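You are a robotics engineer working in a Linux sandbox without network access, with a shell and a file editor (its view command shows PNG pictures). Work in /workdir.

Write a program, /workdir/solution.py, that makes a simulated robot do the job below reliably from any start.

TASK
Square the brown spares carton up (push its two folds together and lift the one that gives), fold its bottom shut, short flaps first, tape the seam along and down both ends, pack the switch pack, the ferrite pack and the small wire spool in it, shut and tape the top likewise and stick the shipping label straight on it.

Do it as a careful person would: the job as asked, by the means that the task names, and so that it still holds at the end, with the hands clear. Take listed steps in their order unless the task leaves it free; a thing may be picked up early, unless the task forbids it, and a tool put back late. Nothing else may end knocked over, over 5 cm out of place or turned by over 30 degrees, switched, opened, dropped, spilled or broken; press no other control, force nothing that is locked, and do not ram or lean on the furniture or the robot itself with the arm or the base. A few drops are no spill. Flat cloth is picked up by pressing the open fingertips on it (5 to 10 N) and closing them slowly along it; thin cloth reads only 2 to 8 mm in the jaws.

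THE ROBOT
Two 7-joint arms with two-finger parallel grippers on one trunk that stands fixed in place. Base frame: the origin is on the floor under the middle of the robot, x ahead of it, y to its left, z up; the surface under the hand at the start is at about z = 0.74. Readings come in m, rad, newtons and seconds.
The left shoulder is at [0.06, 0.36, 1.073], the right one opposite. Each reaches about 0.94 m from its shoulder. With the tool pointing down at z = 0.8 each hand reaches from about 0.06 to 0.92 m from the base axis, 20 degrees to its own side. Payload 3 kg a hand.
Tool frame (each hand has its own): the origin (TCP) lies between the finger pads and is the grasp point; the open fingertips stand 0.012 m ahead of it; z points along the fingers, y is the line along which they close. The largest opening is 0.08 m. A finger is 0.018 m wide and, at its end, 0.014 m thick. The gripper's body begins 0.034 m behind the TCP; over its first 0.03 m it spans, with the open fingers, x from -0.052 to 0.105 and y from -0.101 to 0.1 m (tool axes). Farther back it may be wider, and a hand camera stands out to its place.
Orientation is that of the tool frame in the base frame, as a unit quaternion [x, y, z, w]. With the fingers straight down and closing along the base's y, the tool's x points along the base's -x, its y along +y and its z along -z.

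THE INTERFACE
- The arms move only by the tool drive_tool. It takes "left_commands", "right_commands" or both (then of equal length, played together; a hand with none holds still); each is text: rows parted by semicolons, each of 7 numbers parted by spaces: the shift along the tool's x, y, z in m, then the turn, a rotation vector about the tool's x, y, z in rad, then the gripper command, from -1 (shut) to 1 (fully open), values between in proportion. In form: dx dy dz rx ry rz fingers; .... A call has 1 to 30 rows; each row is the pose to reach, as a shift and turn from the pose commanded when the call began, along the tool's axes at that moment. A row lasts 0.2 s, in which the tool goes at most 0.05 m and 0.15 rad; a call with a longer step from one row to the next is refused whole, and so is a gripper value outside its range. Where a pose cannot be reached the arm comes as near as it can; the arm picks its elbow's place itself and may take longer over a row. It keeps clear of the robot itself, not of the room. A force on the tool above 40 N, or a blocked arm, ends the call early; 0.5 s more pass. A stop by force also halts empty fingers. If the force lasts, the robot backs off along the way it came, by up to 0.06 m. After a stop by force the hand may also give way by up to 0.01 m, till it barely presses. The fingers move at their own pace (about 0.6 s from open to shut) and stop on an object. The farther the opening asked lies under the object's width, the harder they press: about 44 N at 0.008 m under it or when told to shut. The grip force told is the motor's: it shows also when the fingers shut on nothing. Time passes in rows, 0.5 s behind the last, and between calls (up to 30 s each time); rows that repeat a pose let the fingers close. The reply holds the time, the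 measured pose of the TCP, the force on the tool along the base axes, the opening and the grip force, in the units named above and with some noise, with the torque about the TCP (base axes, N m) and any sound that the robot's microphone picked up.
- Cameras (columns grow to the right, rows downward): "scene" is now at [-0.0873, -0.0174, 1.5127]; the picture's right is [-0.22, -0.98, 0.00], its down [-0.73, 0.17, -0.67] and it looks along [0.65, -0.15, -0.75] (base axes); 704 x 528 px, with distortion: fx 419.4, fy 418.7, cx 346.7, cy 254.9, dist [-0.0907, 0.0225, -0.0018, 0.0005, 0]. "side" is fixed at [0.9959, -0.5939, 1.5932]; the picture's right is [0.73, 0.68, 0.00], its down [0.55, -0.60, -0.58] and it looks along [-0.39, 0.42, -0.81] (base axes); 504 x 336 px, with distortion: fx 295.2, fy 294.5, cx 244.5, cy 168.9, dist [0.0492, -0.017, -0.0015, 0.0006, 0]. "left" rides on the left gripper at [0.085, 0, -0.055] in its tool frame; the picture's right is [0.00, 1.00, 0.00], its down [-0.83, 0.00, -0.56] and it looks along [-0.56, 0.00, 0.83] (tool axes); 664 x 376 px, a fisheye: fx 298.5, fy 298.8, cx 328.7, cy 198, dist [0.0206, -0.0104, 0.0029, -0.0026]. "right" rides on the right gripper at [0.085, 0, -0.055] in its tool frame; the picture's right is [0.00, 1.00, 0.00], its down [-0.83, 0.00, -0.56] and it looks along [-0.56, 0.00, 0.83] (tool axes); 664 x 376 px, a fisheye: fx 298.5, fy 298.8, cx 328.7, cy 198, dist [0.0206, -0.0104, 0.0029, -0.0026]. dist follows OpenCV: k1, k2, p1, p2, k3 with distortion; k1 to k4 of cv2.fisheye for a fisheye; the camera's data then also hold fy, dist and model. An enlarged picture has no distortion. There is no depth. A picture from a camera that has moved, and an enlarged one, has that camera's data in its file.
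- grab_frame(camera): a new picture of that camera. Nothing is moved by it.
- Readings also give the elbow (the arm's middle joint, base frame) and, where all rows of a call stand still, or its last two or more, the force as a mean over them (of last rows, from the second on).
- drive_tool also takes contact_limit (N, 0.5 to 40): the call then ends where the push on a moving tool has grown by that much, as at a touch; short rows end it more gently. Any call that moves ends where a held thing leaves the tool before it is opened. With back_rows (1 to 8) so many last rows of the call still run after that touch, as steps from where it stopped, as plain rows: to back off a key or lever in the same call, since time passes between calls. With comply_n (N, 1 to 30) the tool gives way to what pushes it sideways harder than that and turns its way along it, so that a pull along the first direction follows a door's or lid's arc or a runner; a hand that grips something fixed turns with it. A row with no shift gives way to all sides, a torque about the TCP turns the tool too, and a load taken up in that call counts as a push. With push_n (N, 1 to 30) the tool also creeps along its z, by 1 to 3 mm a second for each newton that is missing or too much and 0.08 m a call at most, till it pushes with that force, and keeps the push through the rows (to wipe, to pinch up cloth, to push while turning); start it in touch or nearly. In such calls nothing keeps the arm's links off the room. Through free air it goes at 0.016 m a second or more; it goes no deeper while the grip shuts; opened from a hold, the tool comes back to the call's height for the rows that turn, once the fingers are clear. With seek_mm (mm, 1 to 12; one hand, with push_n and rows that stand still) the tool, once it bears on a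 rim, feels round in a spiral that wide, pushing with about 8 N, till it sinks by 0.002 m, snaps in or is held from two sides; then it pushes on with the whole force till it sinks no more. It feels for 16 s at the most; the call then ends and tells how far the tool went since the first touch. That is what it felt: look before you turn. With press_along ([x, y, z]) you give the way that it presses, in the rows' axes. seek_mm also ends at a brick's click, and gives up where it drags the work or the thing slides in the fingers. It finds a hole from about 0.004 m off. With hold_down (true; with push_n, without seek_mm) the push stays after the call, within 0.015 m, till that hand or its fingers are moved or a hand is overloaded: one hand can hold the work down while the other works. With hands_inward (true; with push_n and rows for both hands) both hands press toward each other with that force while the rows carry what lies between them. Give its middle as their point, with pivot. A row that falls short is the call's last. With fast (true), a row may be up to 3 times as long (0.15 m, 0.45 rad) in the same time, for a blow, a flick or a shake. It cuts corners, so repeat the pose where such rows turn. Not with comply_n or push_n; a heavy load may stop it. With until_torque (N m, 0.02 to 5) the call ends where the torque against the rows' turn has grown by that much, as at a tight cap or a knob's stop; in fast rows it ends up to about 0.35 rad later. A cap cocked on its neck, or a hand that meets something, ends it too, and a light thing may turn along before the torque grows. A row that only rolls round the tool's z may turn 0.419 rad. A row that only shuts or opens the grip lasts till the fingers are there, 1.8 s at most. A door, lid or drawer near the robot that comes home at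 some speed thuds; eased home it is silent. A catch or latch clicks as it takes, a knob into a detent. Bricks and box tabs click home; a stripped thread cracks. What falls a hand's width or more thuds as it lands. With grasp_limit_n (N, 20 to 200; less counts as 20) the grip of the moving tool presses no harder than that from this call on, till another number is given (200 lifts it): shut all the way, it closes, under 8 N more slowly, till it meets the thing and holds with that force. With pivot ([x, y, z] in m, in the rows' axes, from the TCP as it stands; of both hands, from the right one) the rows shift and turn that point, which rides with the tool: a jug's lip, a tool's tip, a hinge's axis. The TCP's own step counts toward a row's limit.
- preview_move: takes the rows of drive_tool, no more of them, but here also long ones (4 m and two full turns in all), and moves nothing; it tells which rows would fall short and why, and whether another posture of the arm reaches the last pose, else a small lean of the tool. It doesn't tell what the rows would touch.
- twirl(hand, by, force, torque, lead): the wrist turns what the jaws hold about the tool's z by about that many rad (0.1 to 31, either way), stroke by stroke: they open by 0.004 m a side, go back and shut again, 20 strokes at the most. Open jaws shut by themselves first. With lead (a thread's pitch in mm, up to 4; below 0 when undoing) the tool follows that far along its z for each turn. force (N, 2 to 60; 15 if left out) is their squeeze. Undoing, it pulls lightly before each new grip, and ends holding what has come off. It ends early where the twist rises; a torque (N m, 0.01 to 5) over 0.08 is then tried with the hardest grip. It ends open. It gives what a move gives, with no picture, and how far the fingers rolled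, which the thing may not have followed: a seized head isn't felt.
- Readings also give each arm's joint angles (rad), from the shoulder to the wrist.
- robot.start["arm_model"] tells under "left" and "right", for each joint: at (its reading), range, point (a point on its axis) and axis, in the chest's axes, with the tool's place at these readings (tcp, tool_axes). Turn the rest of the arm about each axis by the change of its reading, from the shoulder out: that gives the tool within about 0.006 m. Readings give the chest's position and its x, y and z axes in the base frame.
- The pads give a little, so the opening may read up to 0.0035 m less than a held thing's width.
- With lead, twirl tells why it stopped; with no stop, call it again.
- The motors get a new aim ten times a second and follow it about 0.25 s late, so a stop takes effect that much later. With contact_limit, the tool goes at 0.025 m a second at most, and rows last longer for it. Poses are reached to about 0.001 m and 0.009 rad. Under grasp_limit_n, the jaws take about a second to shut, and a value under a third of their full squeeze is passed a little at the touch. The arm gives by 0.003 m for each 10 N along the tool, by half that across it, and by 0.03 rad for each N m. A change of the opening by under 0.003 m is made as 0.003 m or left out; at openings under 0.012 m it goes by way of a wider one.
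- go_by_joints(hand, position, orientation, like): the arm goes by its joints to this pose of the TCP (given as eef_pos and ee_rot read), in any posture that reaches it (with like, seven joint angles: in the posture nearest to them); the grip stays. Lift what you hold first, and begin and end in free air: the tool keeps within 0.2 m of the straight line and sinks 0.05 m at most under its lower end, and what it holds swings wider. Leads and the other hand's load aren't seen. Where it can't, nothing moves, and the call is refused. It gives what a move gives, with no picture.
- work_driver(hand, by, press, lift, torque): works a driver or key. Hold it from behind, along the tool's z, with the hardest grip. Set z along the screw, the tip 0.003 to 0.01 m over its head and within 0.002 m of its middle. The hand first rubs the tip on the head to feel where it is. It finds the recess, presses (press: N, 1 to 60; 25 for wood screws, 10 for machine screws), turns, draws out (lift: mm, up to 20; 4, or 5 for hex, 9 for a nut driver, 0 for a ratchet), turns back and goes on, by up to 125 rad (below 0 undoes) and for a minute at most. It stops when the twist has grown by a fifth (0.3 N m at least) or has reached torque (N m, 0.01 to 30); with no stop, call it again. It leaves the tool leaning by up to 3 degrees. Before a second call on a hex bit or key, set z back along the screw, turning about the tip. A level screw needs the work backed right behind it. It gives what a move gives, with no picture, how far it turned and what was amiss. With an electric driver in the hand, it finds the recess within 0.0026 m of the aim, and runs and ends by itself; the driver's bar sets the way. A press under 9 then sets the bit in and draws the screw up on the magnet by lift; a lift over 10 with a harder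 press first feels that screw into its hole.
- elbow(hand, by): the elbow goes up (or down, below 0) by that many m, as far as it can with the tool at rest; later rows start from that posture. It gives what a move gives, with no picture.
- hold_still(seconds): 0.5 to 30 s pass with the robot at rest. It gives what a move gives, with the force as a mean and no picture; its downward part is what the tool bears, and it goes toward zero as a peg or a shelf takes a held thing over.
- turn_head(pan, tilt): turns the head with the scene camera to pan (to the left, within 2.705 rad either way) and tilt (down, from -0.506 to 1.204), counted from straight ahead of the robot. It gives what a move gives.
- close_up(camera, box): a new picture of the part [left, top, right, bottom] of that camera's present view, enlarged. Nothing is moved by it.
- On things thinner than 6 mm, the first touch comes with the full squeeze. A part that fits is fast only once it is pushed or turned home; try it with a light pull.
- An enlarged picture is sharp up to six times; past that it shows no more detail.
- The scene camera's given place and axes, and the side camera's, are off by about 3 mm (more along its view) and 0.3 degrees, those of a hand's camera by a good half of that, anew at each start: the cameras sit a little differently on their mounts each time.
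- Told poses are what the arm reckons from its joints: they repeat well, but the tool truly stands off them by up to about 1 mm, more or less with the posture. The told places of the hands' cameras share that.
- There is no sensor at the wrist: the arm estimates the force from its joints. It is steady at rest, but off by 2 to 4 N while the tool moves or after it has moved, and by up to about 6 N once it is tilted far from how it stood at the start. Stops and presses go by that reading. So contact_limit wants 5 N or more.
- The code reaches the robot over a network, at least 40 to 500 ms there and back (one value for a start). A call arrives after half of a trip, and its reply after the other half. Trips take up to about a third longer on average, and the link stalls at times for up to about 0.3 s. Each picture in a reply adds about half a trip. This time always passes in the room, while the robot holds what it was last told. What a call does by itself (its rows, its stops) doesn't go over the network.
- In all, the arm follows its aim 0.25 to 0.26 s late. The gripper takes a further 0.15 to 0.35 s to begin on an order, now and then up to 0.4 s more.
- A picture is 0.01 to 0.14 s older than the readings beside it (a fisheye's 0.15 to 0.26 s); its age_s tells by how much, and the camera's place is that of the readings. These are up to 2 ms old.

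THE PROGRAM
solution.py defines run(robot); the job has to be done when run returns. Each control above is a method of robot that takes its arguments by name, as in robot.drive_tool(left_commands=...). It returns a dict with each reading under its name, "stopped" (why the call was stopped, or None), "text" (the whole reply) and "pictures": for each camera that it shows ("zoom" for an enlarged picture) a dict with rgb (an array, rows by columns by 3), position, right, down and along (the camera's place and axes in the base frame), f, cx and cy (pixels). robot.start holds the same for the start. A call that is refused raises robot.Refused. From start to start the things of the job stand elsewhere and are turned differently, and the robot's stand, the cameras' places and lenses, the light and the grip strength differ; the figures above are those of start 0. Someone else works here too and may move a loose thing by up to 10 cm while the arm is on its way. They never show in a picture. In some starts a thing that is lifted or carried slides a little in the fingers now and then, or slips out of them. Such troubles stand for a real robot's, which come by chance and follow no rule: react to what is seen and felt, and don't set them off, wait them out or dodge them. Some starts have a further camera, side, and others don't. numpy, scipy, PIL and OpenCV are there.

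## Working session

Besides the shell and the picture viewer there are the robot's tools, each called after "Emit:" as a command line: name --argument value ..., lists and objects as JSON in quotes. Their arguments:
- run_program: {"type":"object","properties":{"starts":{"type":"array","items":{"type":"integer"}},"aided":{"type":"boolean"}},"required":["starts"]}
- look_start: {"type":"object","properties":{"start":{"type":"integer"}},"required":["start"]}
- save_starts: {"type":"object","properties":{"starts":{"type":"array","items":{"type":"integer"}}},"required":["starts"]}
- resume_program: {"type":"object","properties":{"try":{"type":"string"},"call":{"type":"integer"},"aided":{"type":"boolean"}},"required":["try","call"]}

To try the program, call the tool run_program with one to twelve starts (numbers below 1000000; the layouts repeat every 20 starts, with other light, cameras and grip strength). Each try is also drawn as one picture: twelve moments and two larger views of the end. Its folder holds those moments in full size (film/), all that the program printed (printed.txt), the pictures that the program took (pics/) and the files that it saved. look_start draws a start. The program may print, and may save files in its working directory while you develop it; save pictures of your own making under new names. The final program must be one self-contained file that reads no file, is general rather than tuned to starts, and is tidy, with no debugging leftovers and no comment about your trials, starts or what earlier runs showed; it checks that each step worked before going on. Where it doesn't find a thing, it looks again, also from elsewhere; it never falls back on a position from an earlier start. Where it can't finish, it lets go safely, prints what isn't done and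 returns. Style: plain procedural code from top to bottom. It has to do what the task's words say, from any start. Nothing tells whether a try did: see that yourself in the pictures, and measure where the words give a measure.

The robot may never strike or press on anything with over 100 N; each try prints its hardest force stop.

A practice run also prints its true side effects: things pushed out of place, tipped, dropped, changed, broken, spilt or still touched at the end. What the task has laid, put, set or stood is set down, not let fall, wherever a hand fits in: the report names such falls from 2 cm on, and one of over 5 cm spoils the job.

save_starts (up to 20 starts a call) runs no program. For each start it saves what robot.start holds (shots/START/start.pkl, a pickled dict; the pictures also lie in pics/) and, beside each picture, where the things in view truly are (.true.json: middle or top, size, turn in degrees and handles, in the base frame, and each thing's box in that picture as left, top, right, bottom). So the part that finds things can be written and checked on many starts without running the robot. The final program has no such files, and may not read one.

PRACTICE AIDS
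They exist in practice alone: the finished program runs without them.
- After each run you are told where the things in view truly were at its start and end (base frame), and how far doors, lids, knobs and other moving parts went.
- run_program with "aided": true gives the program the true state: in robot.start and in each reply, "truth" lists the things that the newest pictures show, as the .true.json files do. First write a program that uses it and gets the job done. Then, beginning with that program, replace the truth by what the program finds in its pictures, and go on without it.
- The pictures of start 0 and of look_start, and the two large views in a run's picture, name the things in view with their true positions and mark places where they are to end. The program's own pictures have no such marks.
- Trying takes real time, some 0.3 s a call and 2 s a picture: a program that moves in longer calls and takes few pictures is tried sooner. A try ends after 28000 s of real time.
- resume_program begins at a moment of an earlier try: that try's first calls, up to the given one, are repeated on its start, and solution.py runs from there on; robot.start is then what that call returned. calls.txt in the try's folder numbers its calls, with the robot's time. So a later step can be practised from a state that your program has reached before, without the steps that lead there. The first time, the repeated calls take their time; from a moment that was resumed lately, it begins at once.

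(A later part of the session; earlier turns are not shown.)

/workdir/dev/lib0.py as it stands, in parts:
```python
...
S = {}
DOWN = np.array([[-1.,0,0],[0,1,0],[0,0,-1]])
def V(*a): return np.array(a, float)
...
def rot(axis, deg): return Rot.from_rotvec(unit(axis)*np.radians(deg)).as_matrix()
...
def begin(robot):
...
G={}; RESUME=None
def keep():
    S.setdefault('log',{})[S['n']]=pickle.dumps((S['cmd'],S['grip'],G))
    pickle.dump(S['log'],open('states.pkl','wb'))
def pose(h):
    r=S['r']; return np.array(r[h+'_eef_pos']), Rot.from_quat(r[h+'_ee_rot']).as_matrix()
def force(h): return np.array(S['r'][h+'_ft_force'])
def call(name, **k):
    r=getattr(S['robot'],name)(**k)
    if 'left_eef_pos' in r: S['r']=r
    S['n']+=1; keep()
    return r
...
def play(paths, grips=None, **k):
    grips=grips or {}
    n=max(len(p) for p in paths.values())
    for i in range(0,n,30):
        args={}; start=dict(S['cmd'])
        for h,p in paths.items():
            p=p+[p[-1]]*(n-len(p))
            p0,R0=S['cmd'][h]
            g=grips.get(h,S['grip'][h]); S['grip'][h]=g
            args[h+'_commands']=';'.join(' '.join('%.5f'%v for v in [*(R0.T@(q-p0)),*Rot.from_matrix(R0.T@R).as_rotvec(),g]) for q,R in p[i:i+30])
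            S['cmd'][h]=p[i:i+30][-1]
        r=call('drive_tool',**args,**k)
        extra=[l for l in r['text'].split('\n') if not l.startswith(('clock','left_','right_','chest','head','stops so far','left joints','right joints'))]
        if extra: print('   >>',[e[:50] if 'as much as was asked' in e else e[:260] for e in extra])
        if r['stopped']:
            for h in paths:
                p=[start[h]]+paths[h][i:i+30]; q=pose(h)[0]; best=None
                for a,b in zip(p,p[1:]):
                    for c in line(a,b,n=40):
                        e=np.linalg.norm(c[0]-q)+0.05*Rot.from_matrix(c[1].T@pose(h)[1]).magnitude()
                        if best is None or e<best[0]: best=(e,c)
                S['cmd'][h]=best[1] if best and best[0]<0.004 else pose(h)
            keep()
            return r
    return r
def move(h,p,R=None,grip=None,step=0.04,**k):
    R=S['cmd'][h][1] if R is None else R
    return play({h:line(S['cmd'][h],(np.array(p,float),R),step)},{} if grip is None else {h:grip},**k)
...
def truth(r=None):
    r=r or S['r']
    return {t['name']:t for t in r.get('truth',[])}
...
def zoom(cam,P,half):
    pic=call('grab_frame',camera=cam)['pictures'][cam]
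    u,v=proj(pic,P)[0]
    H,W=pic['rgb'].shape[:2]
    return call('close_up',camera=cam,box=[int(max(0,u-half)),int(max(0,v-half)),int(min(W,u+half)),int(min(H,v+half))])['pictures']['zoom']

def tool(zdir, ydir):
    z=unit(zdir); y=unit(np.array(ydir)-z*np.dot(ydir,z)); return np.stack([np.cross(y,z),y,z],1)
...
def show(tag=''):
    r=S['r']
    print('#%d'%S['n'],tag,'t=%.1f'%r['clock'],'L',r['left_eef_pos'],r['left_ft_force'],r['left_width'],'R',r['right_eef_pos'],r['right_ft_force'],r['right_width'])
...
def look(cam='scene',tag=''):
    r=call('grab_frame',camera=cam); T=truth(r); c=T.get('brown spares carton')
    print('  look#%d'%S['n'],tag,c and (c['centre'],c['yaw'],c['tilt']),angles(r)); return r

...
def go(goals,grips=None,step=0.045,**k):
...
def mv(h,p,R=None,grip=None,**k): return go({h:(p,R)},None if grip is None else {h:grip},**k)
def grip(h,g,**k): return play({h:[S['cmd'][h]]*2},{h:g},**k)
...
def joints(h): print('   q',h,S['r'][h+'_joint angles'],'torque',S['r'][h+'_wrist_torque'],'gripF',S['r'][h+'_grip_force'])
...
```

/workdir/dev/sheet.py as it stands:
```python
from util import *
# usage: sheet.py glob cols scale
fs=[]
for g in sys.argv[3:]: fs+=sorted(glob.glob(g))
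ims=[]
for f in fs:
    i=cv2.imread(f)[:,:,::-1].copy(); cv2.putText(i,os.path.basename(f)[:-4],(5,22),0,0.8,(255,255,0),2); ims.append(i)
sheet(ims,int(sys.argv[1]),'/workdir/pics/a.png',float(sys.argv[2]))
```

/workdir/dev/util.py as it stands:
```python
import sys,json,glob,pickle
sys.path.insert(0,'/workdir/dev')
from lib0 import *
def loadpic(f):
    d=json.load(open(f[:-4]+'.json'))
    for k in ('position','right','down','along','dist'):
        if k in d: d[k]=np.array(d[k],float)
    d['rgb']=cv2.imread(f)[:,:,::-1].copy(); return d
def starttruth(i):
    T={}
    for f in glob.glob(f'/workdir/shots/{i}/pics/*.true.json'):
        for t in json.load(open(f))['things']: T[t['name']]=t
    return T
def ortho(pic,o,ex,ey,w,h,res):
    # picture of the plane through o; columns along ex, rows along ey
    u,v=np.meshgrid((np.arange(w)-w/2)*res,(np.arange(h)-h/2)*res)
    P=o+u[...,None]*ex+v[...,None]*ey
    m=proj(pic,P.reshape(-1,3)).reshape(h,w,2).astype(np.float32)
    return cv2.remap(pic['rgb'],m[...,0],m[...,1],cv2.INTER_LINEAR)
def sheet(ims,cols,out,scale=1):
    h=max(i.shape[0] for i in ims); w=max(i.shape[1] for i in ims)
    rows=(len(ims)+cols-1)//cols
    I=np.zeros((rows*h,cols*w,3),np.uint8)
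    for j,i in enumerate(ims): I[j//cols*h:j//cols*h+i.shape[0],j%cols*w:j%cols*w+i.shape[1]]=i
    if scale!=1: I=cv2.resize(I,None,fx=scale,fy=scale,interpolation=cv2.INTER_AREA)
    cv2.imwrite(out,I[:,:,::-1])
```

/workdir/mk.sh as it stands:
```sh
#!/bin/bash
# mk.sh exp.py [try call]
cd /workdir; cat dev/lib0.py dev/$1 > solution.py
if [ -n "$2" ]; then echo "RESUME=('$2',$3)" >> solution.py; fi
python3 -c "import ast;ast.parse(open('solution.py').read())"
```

```bash
cd /workdir; python3 - <<'E'
import sys; sys.path.insert(0,'dev')
from util import *
T=starttruth(11)
for k,t in T.items(): print(k,{a:b for a,b in t.items() if a not in('name','box')})
print()
for i in range(20):
    T=starttruth(i); c=T['brown spares carton']
    f=lambda n: (np.round(T[n]['centre'][:2],2).tolist(),round(T[n].get('yaw',0))) if n in T else None
    print(i,f('brown spares carton'),f('red tape gun'),f('switch pack'),f('ferrite pack'),f('small wire spool'),f('shipping label'))
E
```

```text
brown spares carton {'centre': [0.528, -0.166, 0.742], 'size': [0.22, 0.091, 0.004], 'yaw': -94.0, 'tilt': 0, 'foot_top_z': [0.74, 0.743]}
switch pack {'centre': [0.397, 0.037, 0.757], 'size': [0.1, 0.052, 0.034], 'yaw': 50.0, 'tilt': 0, 'foot_top_z': [0.74, 0.774]}
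brown spares carton inside {'top': [0.489, -0.164, 0.818], 'size': [0.208, 0.138], 'yaw': -94.0}
ferrite pack {'centre': [0.52, 0.053, 0.756], 'size': [0.09, 0.05, 0.032], 'yaw': 156.0, 'tilt': 0, 'foot_top_z': [0.74, 0.772]}
small wire spool {'centre': [0.491, 0.179, 0.756], 'size': [0.054, 0.054, 0.032], 'yaw': 55.0, 'tilt': 0, 'foot_top_z': [0.74, 0.772]}
shipping label {'centre': [0.639, 0.168, 0.815], 'size': [0.07, 0.1, 0.0], 'yaw': -82.0, 'tilt': 0, 'foot_top_z': [0.814, 0.816]}
label feeder {'centre': [0.671, 0.173, 0.777], 'size': [0.12, 0.118, 0.075], 'yaw': -82.0, 'tilt': 0, 'foot_top_z': [0.74, 0.815]}
brown spares carton back bottom flap {'centre': [0.434, -0.31, 0.751], 'handles': [[0.401, -0.343, 0.751]], 'moves': 'turns', 'axis': [-0.07, -1.0, 0.0], 'pivot': [0.472, -0.313, 0.751], 'now': 0.0, 'shut_open': [90.0, 0.0]}
brown spares carton front bottom flap {'centre': [0.445, -0.16, 0.742], 'handles': [[0.418, -0.123, 0.742]], 'moves': 'turns', 'axis': [0.07, 1.0, 0.0], 'pivot': [0.483, -0.163, 0.742], 'now': 0.0, 'shut_open': [90.0, 0.0]}
brown spares carton left bottom flap {'centre': [0.451, -0.126, 0.748], 'handles': [[0.42, -0.147, 0.749]], 'moves': 'turns', 'axis': [-0.07, -1.0, 0.03], 'pivot': [0.489, -0.128, 0.748], 'now': 0.0, 'shut_open': [90.0, 0.0]}
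brown spares carton back wall {'centre': [0.517, -0.316, 0.751], 'moves': 'turns', 'axis': [-1.0, 0.07, 0.0], 'pivot': [0.509, -0.426, 0.749], 'now': 178.0, 'shut_open': [90.0, 0.0]}
brown spares carton left wall {'centre': [0.531, -0.131, 0.748], 'moves': 'turns', 'axis': [-1.0, 0.07, 0.0], 'pivot': [0.525, -0.206, 0.749], 'now': 2.0, 'shut_open': [90.0, 0.0]}
brown spares carton right bottom flap {'centre': [0.435, -0.345, 0.744], 'handles': [[0.407, -0.319, 0.744]], 'moves': 'turns', 'axis': [0.07, 1.0, -0.03], 'pivot': [0.473, -0.348, 0.744], 'now': -0.0, 'shut_open': [90.0, 0.0]}
brown spares carton right wall {'centre': [0.515, -0.351, 0.744], 'moves': 'turns', 'axis': [-1.0, 0.07, 0.0], 'pivot': [0.52, -0.276, 0.743], 'now': 2.0, 'shut_open': [90.0, 0.0]}
brown spares carton back top flap {'centre': [0.601, -0.322, 0.751], 'handles': [[0.631, -0.324, 0.751]], 'moves': 'turns', 'axis': [0.07, 1.0, 0.0], 'pivot': [0.563, -0.319, 0.751], 'now': 0.0, 'shut_open': [90.0, 0.0]}
brown spares carton left top flap {'centre': [0.611, -0.137, 0.748], 'handles': [[0.64, -0.139, 0.748]], 'moves': 'turns', 'axis': [0.07, 1.0, -0.03], 'pivot': [0.572, -0.134, 0.748], 'now': 0.0, 'shut_open': [90.0, 0.0]}

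0 ([0.62, -0.31], -85) ([0.62, -0.64], 10) ([0.49, -0.01], -102) ([0.6, -0.04], -157) ([0.59, 0.1], 76) ([0.72, 0.1], -89)
1 ([0.51, -0.29], -93) ([0.54, -0.62], 6) ([0.4, -0.05], 120) ([0.55, -0.06], 134) ([0.43, 0.1], 120) ([0.6, 0.09], -87)
2 ([0.66, -0.1], -90) ([0.73, -0.53], 6) ([0.58, 0.1], -85) ([0.69, 0.11], 153) ([0.58, 0.2], 100) ([0.79, 0.18], -90)
3 ([0.47, -0.2], -86) ([0.48, -0.6], -16) ([0.35, -0.0], -147) ([0.48, 0.0], 39) ([0.45, 0.14], 59) ([0.59, 0.16], -83)
4 ([0.62, -0.14], -91) None ([0.5, 0.12], -157) ([0.62, 0.15], -144) ([0.54, 0.26], 81) ([0.73, 0.26], -88)
5 ([0.67, -0.22], -94) None ([0.56, -0.0], 84) ([0.7, 0.05], 38) ([0.62, 0.17], 89) ([0.74, 0.19], -91)
6 ([0.62, -0.21], -78) None ([0.52, 0.02], -35) ([0.64, 0.09], 85) ([0.56, 0.18], 86) ([0.74, 0.15], -90)
7 ([0.52, -0.04], -83) ([0.58, -0.38], -2) ([0.46, 0.15], -65) ([0.57, 0.23], -77) ([0.49, 0.33], 84) ([0.68, 0.27], -68)
8 ([0.45, -0.06], -71) None ([0.34, 0.14], -177) ([0.47, 0.24], -9) ([0.42, 0.34], 71) ([0.59, 0.26], -102)
9 ([0.58, -0.18], -95) None ([0.46, 0.1], -64) ([0.58, 0.12], -87) ([0.5, 0.24], 98) ([0.66, 0.18], -84)
10 ([0.67, -0.15], -95) None ([0.55, 0.0], 57) ([0.65, 0.06], -79) ([0.65, 0.18], 84) ([0.78, 0.14], -114)
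11 ([0.53, -0.17], -94) None ([0.4, 0.04], 50) ([0.52, 0.05], 156) ([0.49, 0.18], 55) ([0.64, 0.17], -82)
12 ([0.67, -0.16], -84) None ([0.56, 0.09], 10) ([0.69, 0.11], 161) ([0.62, 0.22], 91) ([0.77, 0.24], -97)
13 ([0.63, -0.04], -95) None ([0.53, 0.18], -74) ([0.64, 0.17], 21) ([0.53, 0.29], 83) ([0.74, 0.25], -84)
14 ([0.61, -0.11], -80) ([0.68, -0.49], 12) ([0.51, 0.16], 26) ([0.63, 0.11], -87) ([0.54, 0.28], 94) ([0.73, 0.26], -89)
15 ([0.62, -0.08], -97) None ([0.51, 0.15], -112) ([0.61, 0.15], -89) ([0.54, 0.3], 113) ([0.7, 0.28], -88)
16 ([0.48, -0.06], -93) None ([0.42, 0.21], -89) ([0.51, 0.18], -108) ([0.45, 0.32], 88) ([0.6, 0.29], -95)
17 ([0.62, -0.17], -98) None ([0.52, 0.05], 104) ([0.6, 0.1], -96) ([0.54, 0.2], 85) ([0.72, 0.24], -98)
18 ([0.59, -0.24], -105) None ([0.5, 0.0], 58) ([0.63, 0.01], 49) ([0.58, 0.11], 95) ([0.74, 0.1], -90)
19 ([0.48, -0.22], -94) None ([0.37, 0.07], 57) ([0.48, 0.04], -93) ([0.44, 0.23], 84) ([0.57, 0.18], -84)
```

View /workdir/pics/ov0.png

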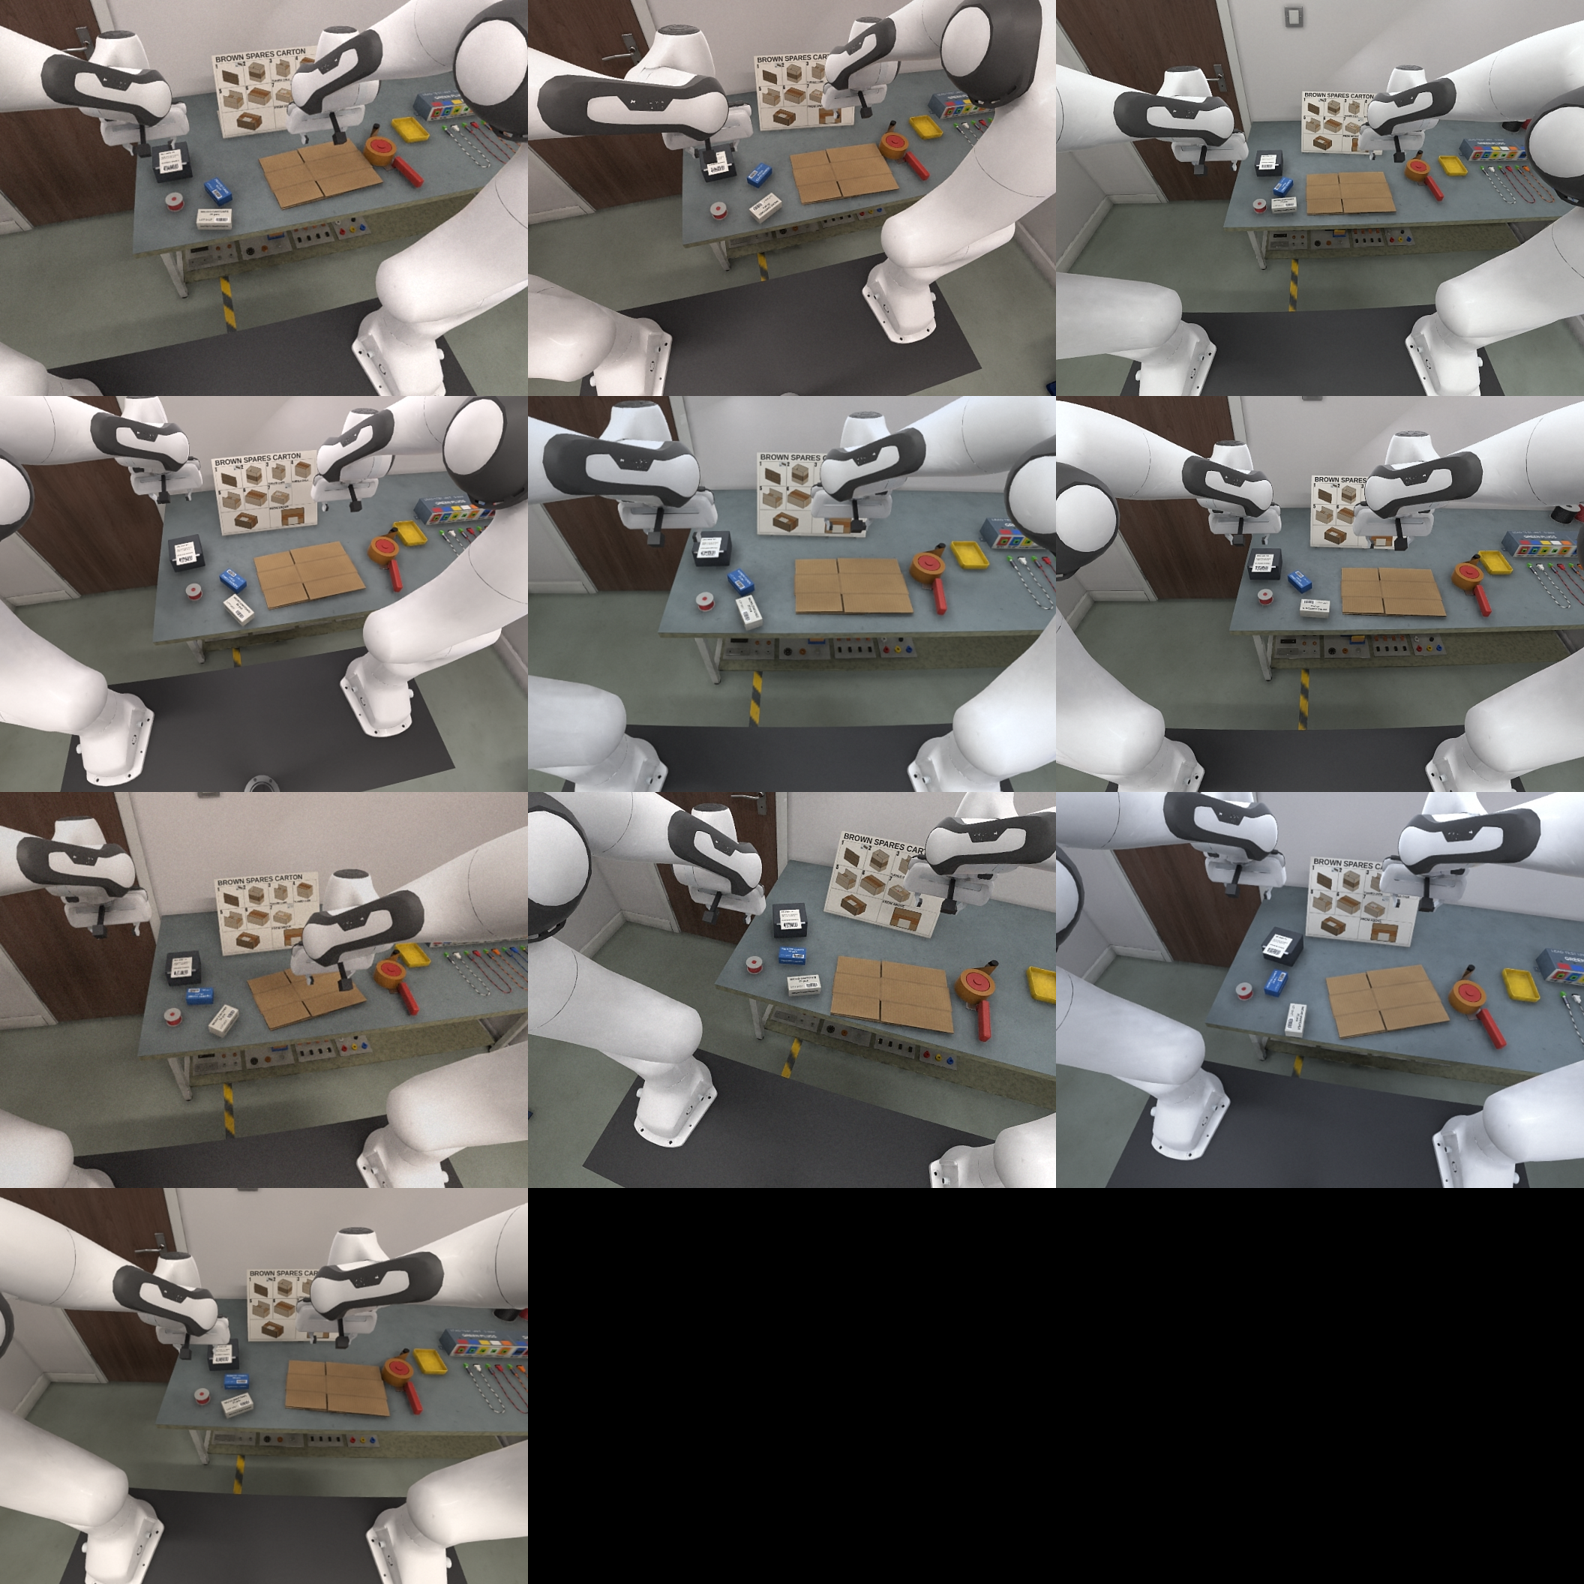

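```bash
cd /workdir; python3 - <<'E'
s=open('dev/lib0.py').read()
s=s.replace("""        if extra: print('   >>',[e[:50] if 'as much as was asked' in e else e[:260] for e in extra])""","""        extra=[e for e in extra if not e.startswith('stops so far') and 'as much as was asked' not in e]
        if extra: print('   >>',[e[:260] for e in extra])""")
s=s.replace("""        if r['stopped']:
            for h in paths:""","""        if 'measured one' in r['text'] and not r['stopped']:
            for h in paths: S['cmd'][h]=pose(h)
            keep(); return r
        if r['stopped']:
            for h in paths:""")
open('dev/lib0.py','w').write(s)
E
grep -rh ">>" runs/*/printed.txt | cut -c1-330 | sort | uniq -c | sort -rn | head -20
cat > dev/e5.py <<'E'
def run(robot):
    begin(robot)
    T=truth(robot.start); c=T['brown spares carton']
    yaw=c['yaw']+90; B=rot(Z,yaw); o=V(*c['centre'][:2],0.74)
    G.update(B=B,o=o)
    W=lambda *p:o+B@V(*p)
    RL=B@tool([0,0,-1],[1,0,0]); RR=B@tool([0,0,-1],[-1,0,0])
    go({'left':(W(0,0.128,0.06),RL),'right':(W(0,-0.28,0.06),RR)},{'left':-1,'right':-1})
    zl=zr=0.0128
    go({'left':(W(0,0.128,zl),RL),'right':(W(0,-0.28,zr),RR)},step=0.015); show()
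    go({'left':(W(0,0.113,zl),RL),'right':(W(0,-0.259,zr),RR)},step=0.004); show()
    L=0.15
    arc=lambda th: W(0,-0.259+L*(1-np.cos(np.radians(th))),zr+L*np.sin(np.radians(th)))
    play({'right':[(arc(t),RR) for t in range(1,31)]}); show(); look()
    move('left',W(0,0.119,zl)); show()
    for a in range(30,75,5):
        play({'right':[(arc(t),RR) for t in [a+2,a+4,a+5,a+5]]}); show(a+5); look()
        if abs(force('right')[1])>22: break
    zoom('scene',W(0,0,0.08),130)
    for t in range(a,10,-10):
        play({'right':[(arc(t+d),RR) for d in [3,1,-1,-3,-5,-5]]}); show(t-5); look()
    zoom('scene',W(0,0,0.08),130)
E
./mk.sh e5.py
```

```text
      8    >> ['stops so far: 1, the hardest at 40 N']
      7    >> ['stopped in row 2 (right hand): the force on the to']
      4    >> ["stopped in row 1 (right hand): the force on the tool changed by as much as was asked; the commanded pose now lies on the row's line, as far along as the tool got"]
      3    >> ["stopped in row 1 (left hand): the force on the tool changed by as much as was asked; the commanded pose now lies on the row's line, as far along as the tool got"]
      2    >> ['stopped in row 2 (left hand): the force on the too']
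      1    >> ['stops so far: 1, the hardest at 40 N', 'stopped in row 3 (left hand): the force on the tool passed its limit at 40 N (the readings are from after the stop); the commanded pose is now the measured one']
      1    >> ['stopped in row 3 (right hand): the force on the to']
```

Emit:
run_program --starts '[11]' --aided true

```text
start 11: the program ran to its end; ended at 58 s after 40 calls; force stops 0; side effects: none; picture: runs/012_start11/film.png
truly, at the start (base frame, m): brown spares carton middle [0.528, -0.166, 0.742], turned -94.0 degrees; switch pack middle [0.397, 0.037, 0.757], turned 50.0 degrees; brown spares carton inside top [0.489, -0.164, 0.818], turned -94.0 degrees; ferrite pack middle [0.52, 0.053, 0.756], turned 156.0 degrees; small wire spool middle [0.491, 0.179, 0.756], turned 55.0 degrees; shipping label middle [0.639, 0.168, 0.815], turned -82.0 degrees; label feeder middle [0.671, 0.173, 0.777], turned -82.0 degrees; brown spares carton back bottom flap middle [0.434, -0.31, 0.751], turned to 0.0 degrees (shut 90.0, open 0.0); brown spares carton front bottom flap middle [0.445, -0.16, 0.742], turned to 0.0 degrees (shut 90.0, open 0.0); brown spares carton left bottom flap middle [0.451, -0.126, 0.748], turned to 0.0 degrees (shut 90.0, open 0.0); brown spares carton back wall middle [0.517, -0.316, 0.751], turned to 178.0 degrees (shut 90.0, open 0.0); brown spares carton left wall middle [0.531, -0.131, 0.748], turned to 2.0 degrees (shut 90.0, open 0.0); brown spares carton right bottom flap middle [0.435, -0.345, 0.744], turned to -0.0 degrees (shut 90.0, open 0.0); brown spares carton right wall middle [0.515, -0.351, 0.744], turned to 2.0 degrees (shut 90.0, open 0.0); brown spares carton back top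 flap middle [0.601, -0.322, 0.751], turned to 0.0 degrees (shut 90.0, open 0.0); brown spares carton left top flap middle [0.611, -0.137, 0.748], turned to 0.0 degrees (shut 90.0, open 0.0)
truly, at the end (base frame, m): brown spares carton middle [0.528, -0.168, 0.742], turned -94.0 degrees; switch pack middle [0.397, 0.037, 0.757], turned 50.0 degrees; brown spares carton inside top [0.489, -0.165, 0.818], turned -94.0 degrees; ferrite pack middle [0.52, 0.053, 0.756], turned 156.0 degrees; small wire spool middle [0.491, 0.179, 0.756], turned 55.0 degrees; shipping label middle [0.639, 0.168, 0.815], turned -82.0 degrees; brown spares carton left wall middle [0.532, -0.117, 0.79], turned to 36.4 degrees (shut 90.0, open 0.0); brown spares carton right wall middle [0.516, -0.339, 0.787], turned to 36.4 degrees (shut 90.0, open 0.0); brown spares carton left top flap middle [0.611, -0.122, 0.79], turned to 0.0 degrees (shut 90.0, open 0.0); brown spares carton left bottom flap middle [0.452, -0.111, 0.79], turned to 0.0 degrees (shut 90.0, open 0.0); brown spares carton right bottom flap middle [0.436, -0.333, 0.787], turned to -0.0 degrees (shut 90.0, open 0.0); brown spares carton right top flap middle [0.596, -0.344, 0.787], turned to -0.0 degrees (shut 90.0, open 0.0); brown spares carton back wall middle [0.52, -0.288, 0.835], turned to 143.6 degrees (shut 90.0, open 0.0); brown spares carton front top flap middle [0.612, -0.173, 0.742], turned to 0.0 degrees (shut 90.0, open 0.0); brown spares carton front bottom flap middle [0.444, -0.162, 0.742], turned to 0.0 degrees (shut 90.0, open 0.0); brown spares carton back bottom flap middle [0.436, -0.282, 0.835], turned to 0.0 degrees (shut 90.0, open 0.0)
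truly, parts that move: brown spares carton back bottom flap turns from 90 (shut) to 0 (open) degrees: 0 at the start, 0 to 0 on the way, 0 at the end; brown spares carton front bottom flap turns from 90 (shut) to 0 (open) degrees: 0 at the start, 0 to 0 on the way, 0 at the end; brown spares carton left bottom flap turns from 90 (shut) to 0 (open) degrees: 0 at the start, 0 to 0 on the way, 0 at the end; brown spares carton back wall turns from 90 (shut) to 0 (open) degrees: 178 at the start, 79.6 to 178 on the way, 143.6 at the end; brown spares carton left wall turns from 90 (shut) to 0 (open) degrees: 2 at the start, 2 to 100.4 on the way, 36.4 at the end; brown spares carton right bottom flap turns from 90 (shut) to 0 (open) degrees: -0 at the start, -0 to -0 on the way, -0 at the end; brown spares carton right wall turns from 90 (shut) to 0 (open) degrees: 2 at the start, 2 to 100.4 on the way, 36.4 at the end; brown spares carton back top flap turns from 90 (shut) to 0 (open) degrees: 0 at the start, 0 to 0 on the way, 0 at the end
0.5133, -0.3751, 0.8689] [-0.9, -12.6, 2.2] 0.0
  look#14  ([0.529, -0.165, 0.742], -94.0, 0) bb=0 bt=0 bw=126 ft=0 lb=0 lt=0 lw=54 rb=-0 rt=-0 rw=54
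#15 55 t=28.3 L [0.539, -0.042, 0.7564] [-1.8, 18.1, 10.5] 0.0 R [0.5139, -0.3655, 0.8764] [0.5, -16.4, 0.9] 0.0
  look#16  ([0.529, -0.166, 0.742], -94.0, 0) bb=0 bt=0 bw=122 ft=0 lb=0 lt=0 lw=58 rb=-0 rt=-0 rw=58
#17 60 t=30.8 L [0.5405, -0.0402, 0.759] [-0.4, 22.6, 15.4] 0.0 R [0.5148, -0.3559, 0.8839] [1.0, -17.0, 3.3] 0.0
  look#18  ([0.53, -0.169, 0.742], -95.0, 0) bb=0 bt=0 bw=116 ft=0 lb=0 lt=0 lw=64 rb=-0 rt=-0 rw=64
#19 65 t=33.2 L [0.5421, -0.0383, 0.7609] [0.6, 27.7, 19.0] 0.0 R [0.5158, -0.3443, 0.8906] [-0.1, -20.7, 4.9] 0.0
  look#20  ([0.53, -0.174, 0.742], -95.0, 0) bb=0 bt=0 bw=109 ft=0 lb=0 lt=0 lw=71 rb=-0 rt=-0 rw=71
#21 70 t=35.6 L [0.54, -0.0423, 0.7563] [3.3, 15.8, 10.4] 0.0 R [0.5179, -0.3288, 0.8994] [0.4, -8.7, 11.2] 0.0
  look#22  ([0.528, -0.202, 0.742], -94.0, 0) bb=0 bt=0 bw=92 fb=0 lb=0 lt=0 lw=88 rb=-0 rt=-0 rw=88
#23 75 t=38.0 L [0.5379, -0.043, 0.7521] [1.6, 11.0, 2.7] 0.0 R [0.5177, -0.3175, 0.8982] [-0.8, -12.7, 2.2] 0.0
  look#24  ([0.525, -0.222, 0.742], -94.0, 0) bb=0 bt=0 bw=80 ft=0 lb=0 lt=0 lw=100 rb=-0 rt=-0 rw=100
#27 65 t=42.1 L [0.5363, -0.0472, 0.7529] [1.5, 0.6, 0.6] 0.0 R [0.5161, -0.338, 0.8892] [2.0, -2.2, -0.7] 0.0
  look#28  ([0.525, -0.21, 0.742], -94.0, 0) bb=0 bt=0 bw=92 ft=0 lb=0 lt=0 lw=88 rb=-0 rt=-0 rw=88
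#29 55 t=45.0 L [0.536, -0.0471, 0.7531] [1.4, 0.2, 0.6] 0.0 R [0.5147, -0.3617, 0.8839] [-2.2, -3.5, 17.9] 0.0
  look#30  ([0.525, -0.208, 0.742], -94.0, 0) bb=0 bt=0 bw=102 ft=0 lb=0 lt=0 lw=78 rb=-0 rt=-0 rw=78
#31 45 t=47.8 L [0.5363, -0.0471, 0.7532] [0.9, 1.8, 1.4] 0.0 R [0.5128, -0.3813, 0.8597] [1.3, -3.2, 2.5] 0.0
  look#32  ([0.527, -0.175, 0.742], -94.0, 0) bb=0 bt=0 bw=125 ft=0 lb=0 lt=0 lw=55 rb=-0 rt=-0 rw=55
#33 35 t=50.7 L [0.5363, -0.0473, 0.7529] [0.9, 0.4, 0.7] 0.0 R [0.5116, -0.3975, 0.8388] [0.4, 0.1, 0.3] 0.0
  look#34  ([0.528, -0.168, 0.742], -94.0, 0) bb=0 bt=0 bw=136 ft=0 lb=0 lt=0 lw=44 rb=-0 rt=-0 rw=44
#35 25 t=53.5 L [0.5363, -0.0472, 0.7529] [1.4, 0.3, 0.8] 0.0 R [0.511, -0.4103, 0.8165] [-0.3, 0.6, 0.2] 0.0
  look#36  ([0.528, -0.168, 0.742], -94.0, 0) bt=0 bw=136 fb=0 ft=0 lb=0 lt=0 lw=44 rb=-0 rt=-0 rw=44
#37 15 t=56.4 L [0.5362, -0.0472, 0.7529] [1.7, 0.0, 0.2] 0.0 R [0.5101, -0.4198, 0.7918] [1.7, -1.5, 0.3] 0.0
  look#38  ([0.528, -0.168, 0.742], -94.0, 0) bb=0 bw=144 fb=0 ft=0 lb=0 lt=0 lw=36 rb=-0 rt=-0 rw=36
```

```bash
cd /workdir; cat runs/012_start11/printed.txt | head -16; ls runs/012_start11/pics | head -50; cd dev; python3 sheet.py 2 0.9 "../runs/012_start11/pics/*zoom.png"
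```

```text
#2  t=5.6 L [0.5367, -0.0382, 0.7527] [1.7, 0.3, 0.8] 0.0 R [0.5088, -0.446, 0.7532] [0.5, -1.5, 1.2] 0.0
#3  t=8.1 L [0.538, -0.0458, 0.7534] [0.9, 18.0, 4.5] 0.0 R [0.5096, -0.4317, 0.7536] [-0.5, -19.3, -1.9] 0.0
#4  t=15.1 L [0.5384, -0.0448, 0.7529] [1.7, 19.3, 4.2] 0.0 R [0.5114, -0.41, 0.8309] [-0.4, -17.0, 5.0] 0.0
  look#5  ([0.529, -0.164, 0.742], -94.0, 0) bt=0 bw=148 fb=0 ft=0 lb=0 lt=0 lw=32 rb=-0 rt=-0 rw=32
#6  t=16.9 L [0.5379, -0.0433, 0.753] [1.4, 9.9, 1.9] 0.0 R [0.5118, -0.4092, 0.8305] [-0.8, -14.6, 4.0] 0.0
#7 35 t=18.6 L [0.5379, -0.0429, 0.7529] [1.3, 10.7, 2.1] 0.0 R [0.5123, -0.4017, 0.8414] [-1.6, -11.4, 5.9] 0.0
  look#8  ([0.529, -0.162, 0.742], -94.0, 0) bt=0 bw=143 fb=0 ft=0 lb=0 lt=0 lw=37 rb=-0 rt=-0 rw=37
#9 40 t=21.0 L [0.5381, -0.0427, 0.7526] [1.4, 11.0, 1.8] 0.0 R [0.5128, -0.3924, 0.8521] [2.1, -9.9, 5.4] 0.0
  look#10  ([0.529, -0.162, 0.742], -94.0, 0) bt=0 bw=137 fb=0 ft=0 lb=0 lt=0 lw=43 rb=-0 rt=-0 rw=43
#11 45 t=23.4 L [0.5376, -0.0436, 0.7525] [1.3, 9.4, 1.0] 0.0 R [0.5134, -0.3831, 0.8614] [1.8, -9.1, 3.4] 0.0
  look#12  ([0.529, -0.164, 0.742], -94.0, 0) bt=0 bw=131 fb=0 ft=0 lb=0 lt=0 lw=49 rb=-0 rt=-0 rw=49
#13 50 t=25.8 L [0.5383, -0.0445, 0.7548] [1.6, 11.6, 6.0] 0.0 R [0.5133, -0.3751, 0.8689] [-0.9, -12.6, 2.2] 0.0
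  look#14  ([0.529, -0.165, 0.742], -94.0, 0) bb=0 bt=0 bw=126 ft=0 lb=0 lt=0 lw=54 rb=-0 rt=-0 rw=54
#15 55 t=28.3 L [0.539, -0.042, 0.7564] [-1.8, 18.1, 10.5] 0.0 R [0.5139, -0.3655, 0.8764] [0.5, -16.4, 0.9] 0.0
  look#16  ([0.529, -0.166, 0.742], -94.0, 0) bb=0 bt=0 bw=122 ft=0 lb=0 lt=0 lw=58 rb=-0 rt=-0 rw=58
#17 60 t=30.8 L [0.5405, -0.0402, 0.759] [-0.4, 22.6, 15.4] 0.0 R [0.5148, -0.3559, 0.8839] [1.0, -17.0, 3.3] 0.0
000_left.json
000_left.png
000_right.json
000_right.png
000_scene.json
000_scene.png
000_side.json
000_side.png
007_scene.json
007_scene.png
010_scene.json
010_scene.png
012_scene.json
012_scene.png
014_scene.json
014_scene.png
016_scene.json
016_scene.png
018_scene.json
018_scene.png
020_scene.json
020_scene.png
022_scene.json
022_scene.png
024_scene.json
024_scene.png
026_scene.json
026_scene.png
027_scene.json
027_scene.png
028_zoom.json
028_zoom.png
030_scene.json
030_scene.png
032_scene.json
032_scene.png
034_scene.json
034_scene.png
036_scene.json
036_scene.png
038_scene.json
038_scene.png
040_scene.json
040_scene.png
041_scene.json
041_scene.png
042_zoom.json
042_zoom.png
```

View /workdir/pics/a.png

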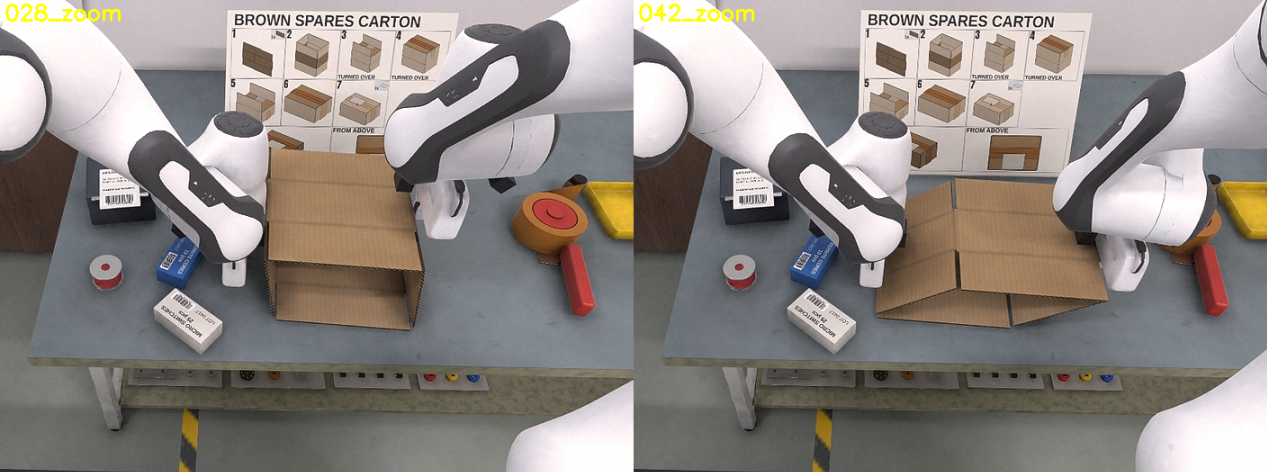

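```bash
cd /workdir; cat > dev/e6.py <<'E'
def run(robot):
    begin(robot)
    B,o=G['B'],G['o']
    W=lambda *p:o+B@V(*p)
    for d in (0.005,0.005,0.01,0.01,0.03):
        mv('right',S['cmd']['right'][0]+B@V(0,-d,0),step=0.01); show(); look()
    mv('left',S['cmd']['left'][0]+B@V(0,0,0.2)); show(); look()
    call('hold_still',seconds=10); look()
    # flap stiffness: press the back bottom flap down
    T=truth(look()); f=T['brown spares carton back bottom flap']; print(f)
    c=V(*f['centre'])
    mv('right',S['cmd']['right'][0]+V(0,0,0.1))
    pv=V(*f['pivot'])
    mv('right',pv+B@V(-0.06,0,0.04),B@DOWN)
    for z in (0.016,0.010,0.0,-0.01,-0.02,-0.03):
        mv('right',pv+B@V(-0.06,0,z),step=0.01); call('hold_still',seconds=0.5); show(z); look()
    mv('right',pv+B@V(-0.06,0,0.04),step=0.02); look()
E
./mk.sh e6.py 012_start11 24
```

```text
(no output)
```

Emit:
resume_program --try "012_start11" --call 24 --aided true

```text
start 11: the program ran to its end; ended at 96 s after 37 calls; force stops 0; side effects: none; picture: runs/013_start11/film.png
truly, at the start (base frame, m): brown spares carton middle [0.528, -0.166, 0.742], turned -94.0 degrees; switch pack middle [0.397, 0.037, 0.757], turned 50.0 degrees; brown spares carton inside top [0.489, -0.164, 0.818], turned -94.0 degrees; ferrite pack middle [0.52, 0.053, 0.756], turned 156.0 degrees; small wire spool middle [0.491, 0.179, 0.756], turned 55.0 degrees; shipping label middle [0.639, 0.168, 0.815], turned -82.0 degrees; label feeder middle [0.671, 0.173, 0.777], turned -82.0 degrees; brown spares carton back bottom flap middle [0.434, -0.31, 0.751], turned to 0.0 degrees (shut 90.0, open 0.0); brown spares carton front bottom flap middle [0.445, -0.16, 0.742], turned to 0.0 degrees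 (shut 90.0, open 0.0); brown spares carton left bottom flap middle [0.451, -0.126, 0.748], turned to 0.0 degrees (shut 90.0, open 0.0); brown spares carton back wall middle [0.517, -0.316, 0.751], turned to 178.0 degrees (shut 90.0, open 0.0); brown spares carton left wall middle [0.531, -0.131, 0.748], turned to 2.0 degrees (shut 90.0, open 0.0); brown spares carton right bottom flap middle [0.435, -0.345, 0.744], turned to -0.0 degrees (shut 90.0, open 0.0); brown spares carton right wall middle [0.515, -0.351, 0.744], turned to 2.0 degrees (shut 90.0, open 0.0); brown spares carton back top flap middle [0.601, -0.322, 0.751], turned to 0.0 degrees (shut 90.0, open 0.0); brown spares carton left top flap middle [0.611, -0.137, 0.748], turned to 0.0 degrees (shut 90.0, open 0.0)
truly, at the end (base frame, m): brown spares carton middle [0.539, -0.178, 0.742], turned -101.0 degrees; switch pack middle [0.397, 0.037, 0.757], turned 50.0 degrees; brown spares carton inside top [0.5, -0.171, 0.818], turned -101.0 degrees; ferrite pack middle [0.52, 0.053, 0.756], turned 156.0 degrees; small wire spool middle [0.491, 0.179, 0.756], turned 55.0 degrees; shipping label middle [0.639, 0.168, 0.815], turned -82.0 degrees; brown spares carton back bottom flap middle [0.431, -0.296, 0.81], turned to 0.4 degrees (shut 90.0, open 0.0); brown spares carton right bottom flap middle [0.427, -0.339, 0.774], turned to -0.0 degrees (shut 90.0, open 0.0); brown spares carton back wall middle [0.514, -0.311, 0.81], turned to 154.7 degrees (shut 90.0, open 0.0); brown spares carton right wall middle [0.506, -0.354, 0.774], turned to 25.3 degrees (shut 90.0, open 0.0); brown spares carton left wall middle [0.547, -0.136, 0.778], turned to 25.3 degrees (shut 90.0, open 0.0); brown spares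 carton left bottom flap middle [0.468, -0.121, 0.778], turned to 0.0 degrees (shut 90.0, open 0.0); brown spares carton front bottom flap middle [0.457, -0.163, 0.742], turned to 0.0 degrees (shut 90.0, open 0.0); brown spares carton back top flap middle [0.596, -0.327, 0.81], turned to 0.0 degrees (shut 90.0, open 0.0); brown spares carton left top flap middle [0.625, -0.151, 0.778], turned to 0.0 degrees (shut 90.0, open 0.0); brown spares carton right top flap middle [0.584, -0.369, 0.774], turned to -0.0 degrees (shut 90.0, open 0.0)
truly, parts that move: brown spares carton back bottom flap turns from 90 (shut) to 0 (open) degrees: 0 at the start, 0 to 0.4 on the way, 0.4 at the end; brown spares carton front bottom flap turns from 90 (shut) to 0 (open) degrees: 0 at the start, 0 to 0 on the way, 0 at the end; brown spares carton left bottom flap turns from 90 (shut) to 0 (open) degrees: 0 at the start, 0 to 0 on the way, 0 at the end; brown spares carton back wall turns from 90 (shut) to 0 (open) degrees: 178 at the start, 79.6 to 178 on the way, 154.7 at the end; brown spares carton left wall turns from 90 (shut) to 0 (open) degrees: 2 at the start, 2 to 100.4 on the way, 25.3 at the end; brown spares carton right bottom flap turns from 90 (shut) to 0 (open) degrees: -0 at the start, -0 to -0 on the way, -0 at the end; brown spares carton right wall turns from 90 (shut) to 0 (open) degrees: 2 at the start, 2 to 100.4 on the way, 25.3 at the end; brown spares carton back top flap turns from 90 (shut) to 0 (open) degrees: 0 at the start, 0 to 0 on the way, 0 at the end
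b=0 lt=0 lw=90 rb=-0 rt=-0 rw=90
#31  t=46.9 L [0.5364, -0.0472, 0.7529] [0.4, 1.7, 0.4] 0.0 R [0.5155, -0.3437, 0.898] [1.8, -1.2, -1.4] 0.0
  look#32  ([0.525, -0.207, 0.742], -94.0, 0) bb=0 bt=0 bw=96 ft=0 lb=0 lt=0 lw=84 rb=-0 rt=-0 rw=84
#33  t=49.5 L [0.5363, -0.0473, 0.7528] [0.2, 1.3, 0.5] 0.0 R [0.5137, -0.3733, 0.8979] [3.4, 0.0, -1.3] 0.0
  look#34  ([0.526, -0.194, 0.742], -94.0, 0) bb=0 bt=0 bw=134 fb=0 lb=0 lt=0 lw=46 rb=-0 rt=-0 rw=46
#35  t=52.4 L [0.5364, -0.0475, 0.9532] [-0.2, 0.3, -0.7] 0.0 R [0.5137, -0.3732, 0.8978] [2.9, 0.2, -2.5] 0.0
  look#36  ([0.526, -0.194, 0.742], -94.0, 0) bb=0 bt=0 bw=134 ft=0 lb=0 lt=0 lw=46 rb=-0 rt=-0 rw=46
  look#38  ([0.526, -0.194, 0.742], -94.0, 0) bb=0 bt=0 bw=134 ft=0 lb=0 lt=0 lw=46 rb=-0 rt=-0 rw=46
  look#39  ([0.526, -0.194, 0.742], -94.0, 0) bb=0 bt=0 bw=134 ft=0 lb=0 lt=0 lw=46 rb=-0 rt=-0 rw=46
{'name': 'brown spares carton back bottom flap', 'centre': [0.435, -0.292, 0.853], 'handles': [[0.403, -0.326, 0.853]], 'moves': 'turns', 'axis': [-0.07, -1.0, 0.0], 'pivot': [0.473, -0.295, 0.853], 'now': 0.0, 'shut_open': [90.0, 0.0]}
#43 0.016 t=74.4 L [0.5365, -0.0475, 0.9528] [1.3, 1.2, 1.1] 0.0 R [0.4131, -0.291, 0.8693] [2.0, 0.4, 0.6] 0.0
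  look#44  ([0.526, -0.194, 0.742], -94.0, 0) bb=0 bt=0 bw=134 fb=0 lb=0 lt=0 lw=46 rb=-0 rt=-0 rw=46
#46 0.01 t=78.0 L [0.5365, -0.0475, 0.9528] [1.3, 1.1, 1.2] 0.0 R [0.4131, -0.291, 0.8629] [0.2, -0.4, -0.5] 0.0
  look#47  ([0.527, -0.192, 0.742], -95.0, 0) bb=0 bt=0 bw=136 fb=0 lb=0 lt=0 lw=44 rb=-0 rt=-0 rw=44
#49 0.0 t=81.5 L [0.5365, -0.0475, 0.9528] [1.3, 1.1, 1.2] 0.0 R [0.413, -0.2909, 0.8534] [1.8, -0.5, 0.6] 0.0
  look#50  ([0.53, -0.187, 0.742], -96.0, 0) bb=0 bt=0 bw=141 fb=0 lb=0 lt=0 lw=39 rb=-0 rt=-0 rw=39
#52 -0.01 t=85.3 L [0.5365, -0.0475, 0.9528] [1.5, 1.1, 1.3] 0.0 R [0.4129, -0.2911, 0.8434] [0.6, -0.1, 0.5] 0.0
  look#53  ([0.533, -0.183, 0.742], -98.0, 0) bb=0 bt=0 bw=146 fb=0 lb=0 lt=0 lw=34 rb=-0 rt=-0 rw=34
#55 -0.02 t=88.9 L [0.5365, -0.0475, 0.9528] [1.5, 1.2, 1.2] 0.0 R [0.4128, -0.2912, 0.8328] [0.1, -0.5, 1.4] 0.0
  look#56  ([0.536, -0.18, 0.742], -99.0, 0) bb=0 bt=0 bw=151 fb=0 lb=0 lt=0 lw=29 rb=-0 rt=-0 rw=29
#58 -0.03 t=92.6 L [0.5365, -0.0475, 0.9528] [1.8, 0.9, 1.1] 0.0 R [0.4128, -0.2913, 0.8236] [0.4, -0.4, 0.7] 0.0
  look#59  ([0.539, -0.178, 0.742], -101.0, 0) bb=0 bt=0 bw=155 fb=0 lb=0 lt=0 lw=25 rb=-0 rt=-0 rw=25
  look#61  ([0.539, -0.178, 0.742], -101.0, 0) bb=0 bt=0 bw=155 fb=0 lb=0 lt=0 lw=25 rb=-0 rt=-0 rw=25
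```

```bash
cd /workdir
cat > dev/e7.py <<'E'
def run(robot):
    begin(robot)
    B,o=G['B'],G['o']
    W=lambda *p:o+B@V(*p)
    T=truth(look()); f=T['brown spares carton back bottom flap']; c=T['brown spares carton']
    pv=V(*f['pivot']); mid=(B.T@(V(*c['centre'])-pv))[1]/2
    P=pv+B@V(-0.057,mid,0)
    def Rp(a): a=np.radians(a); return B@tool([np.cos(a),0,-np.sin(a)],[-np.sin(a),0,-np.cos(a)])
    mv('right',S['cmd']['right'][0]+V(0,0,0.08))
    mv('left',V(0.45,0.2,1.1))
    mv('right',P+B@V(-0.05,0,0.08),Rp(50),0.3); show()
    mv('right',P+B@V(-0.05,0,0.005),Rp(35)); show(); joints('right')
    mv('right',P,step=0.02); show(); look()
    grip('right',-1); show(); look()
    zoom('scene',P,130)
    mv('right',P+V(0.03,0,0.06),step=0.02); show(); look()
    Q=V(0.53,-0.2,0.74+0.255)
    mv('right',Q,Rp(90),step=0.02); show(); look()
    zoom('scene',Q-0.1*Z,130)
    mv('right',Q-0.034*Z,step=0.01); show(); look()
    grip('right',0); show(); look()
    mv('right',Q+0.05*Z,step=0.02); show(); look()
    mv('right',Q+V(-0.05,-0.25,0.08)); look()
    zoom('scene',Q-0.1*Z,130)
E
./mk.sh e7.py 013_start11 36
```

```text
(no output)
```

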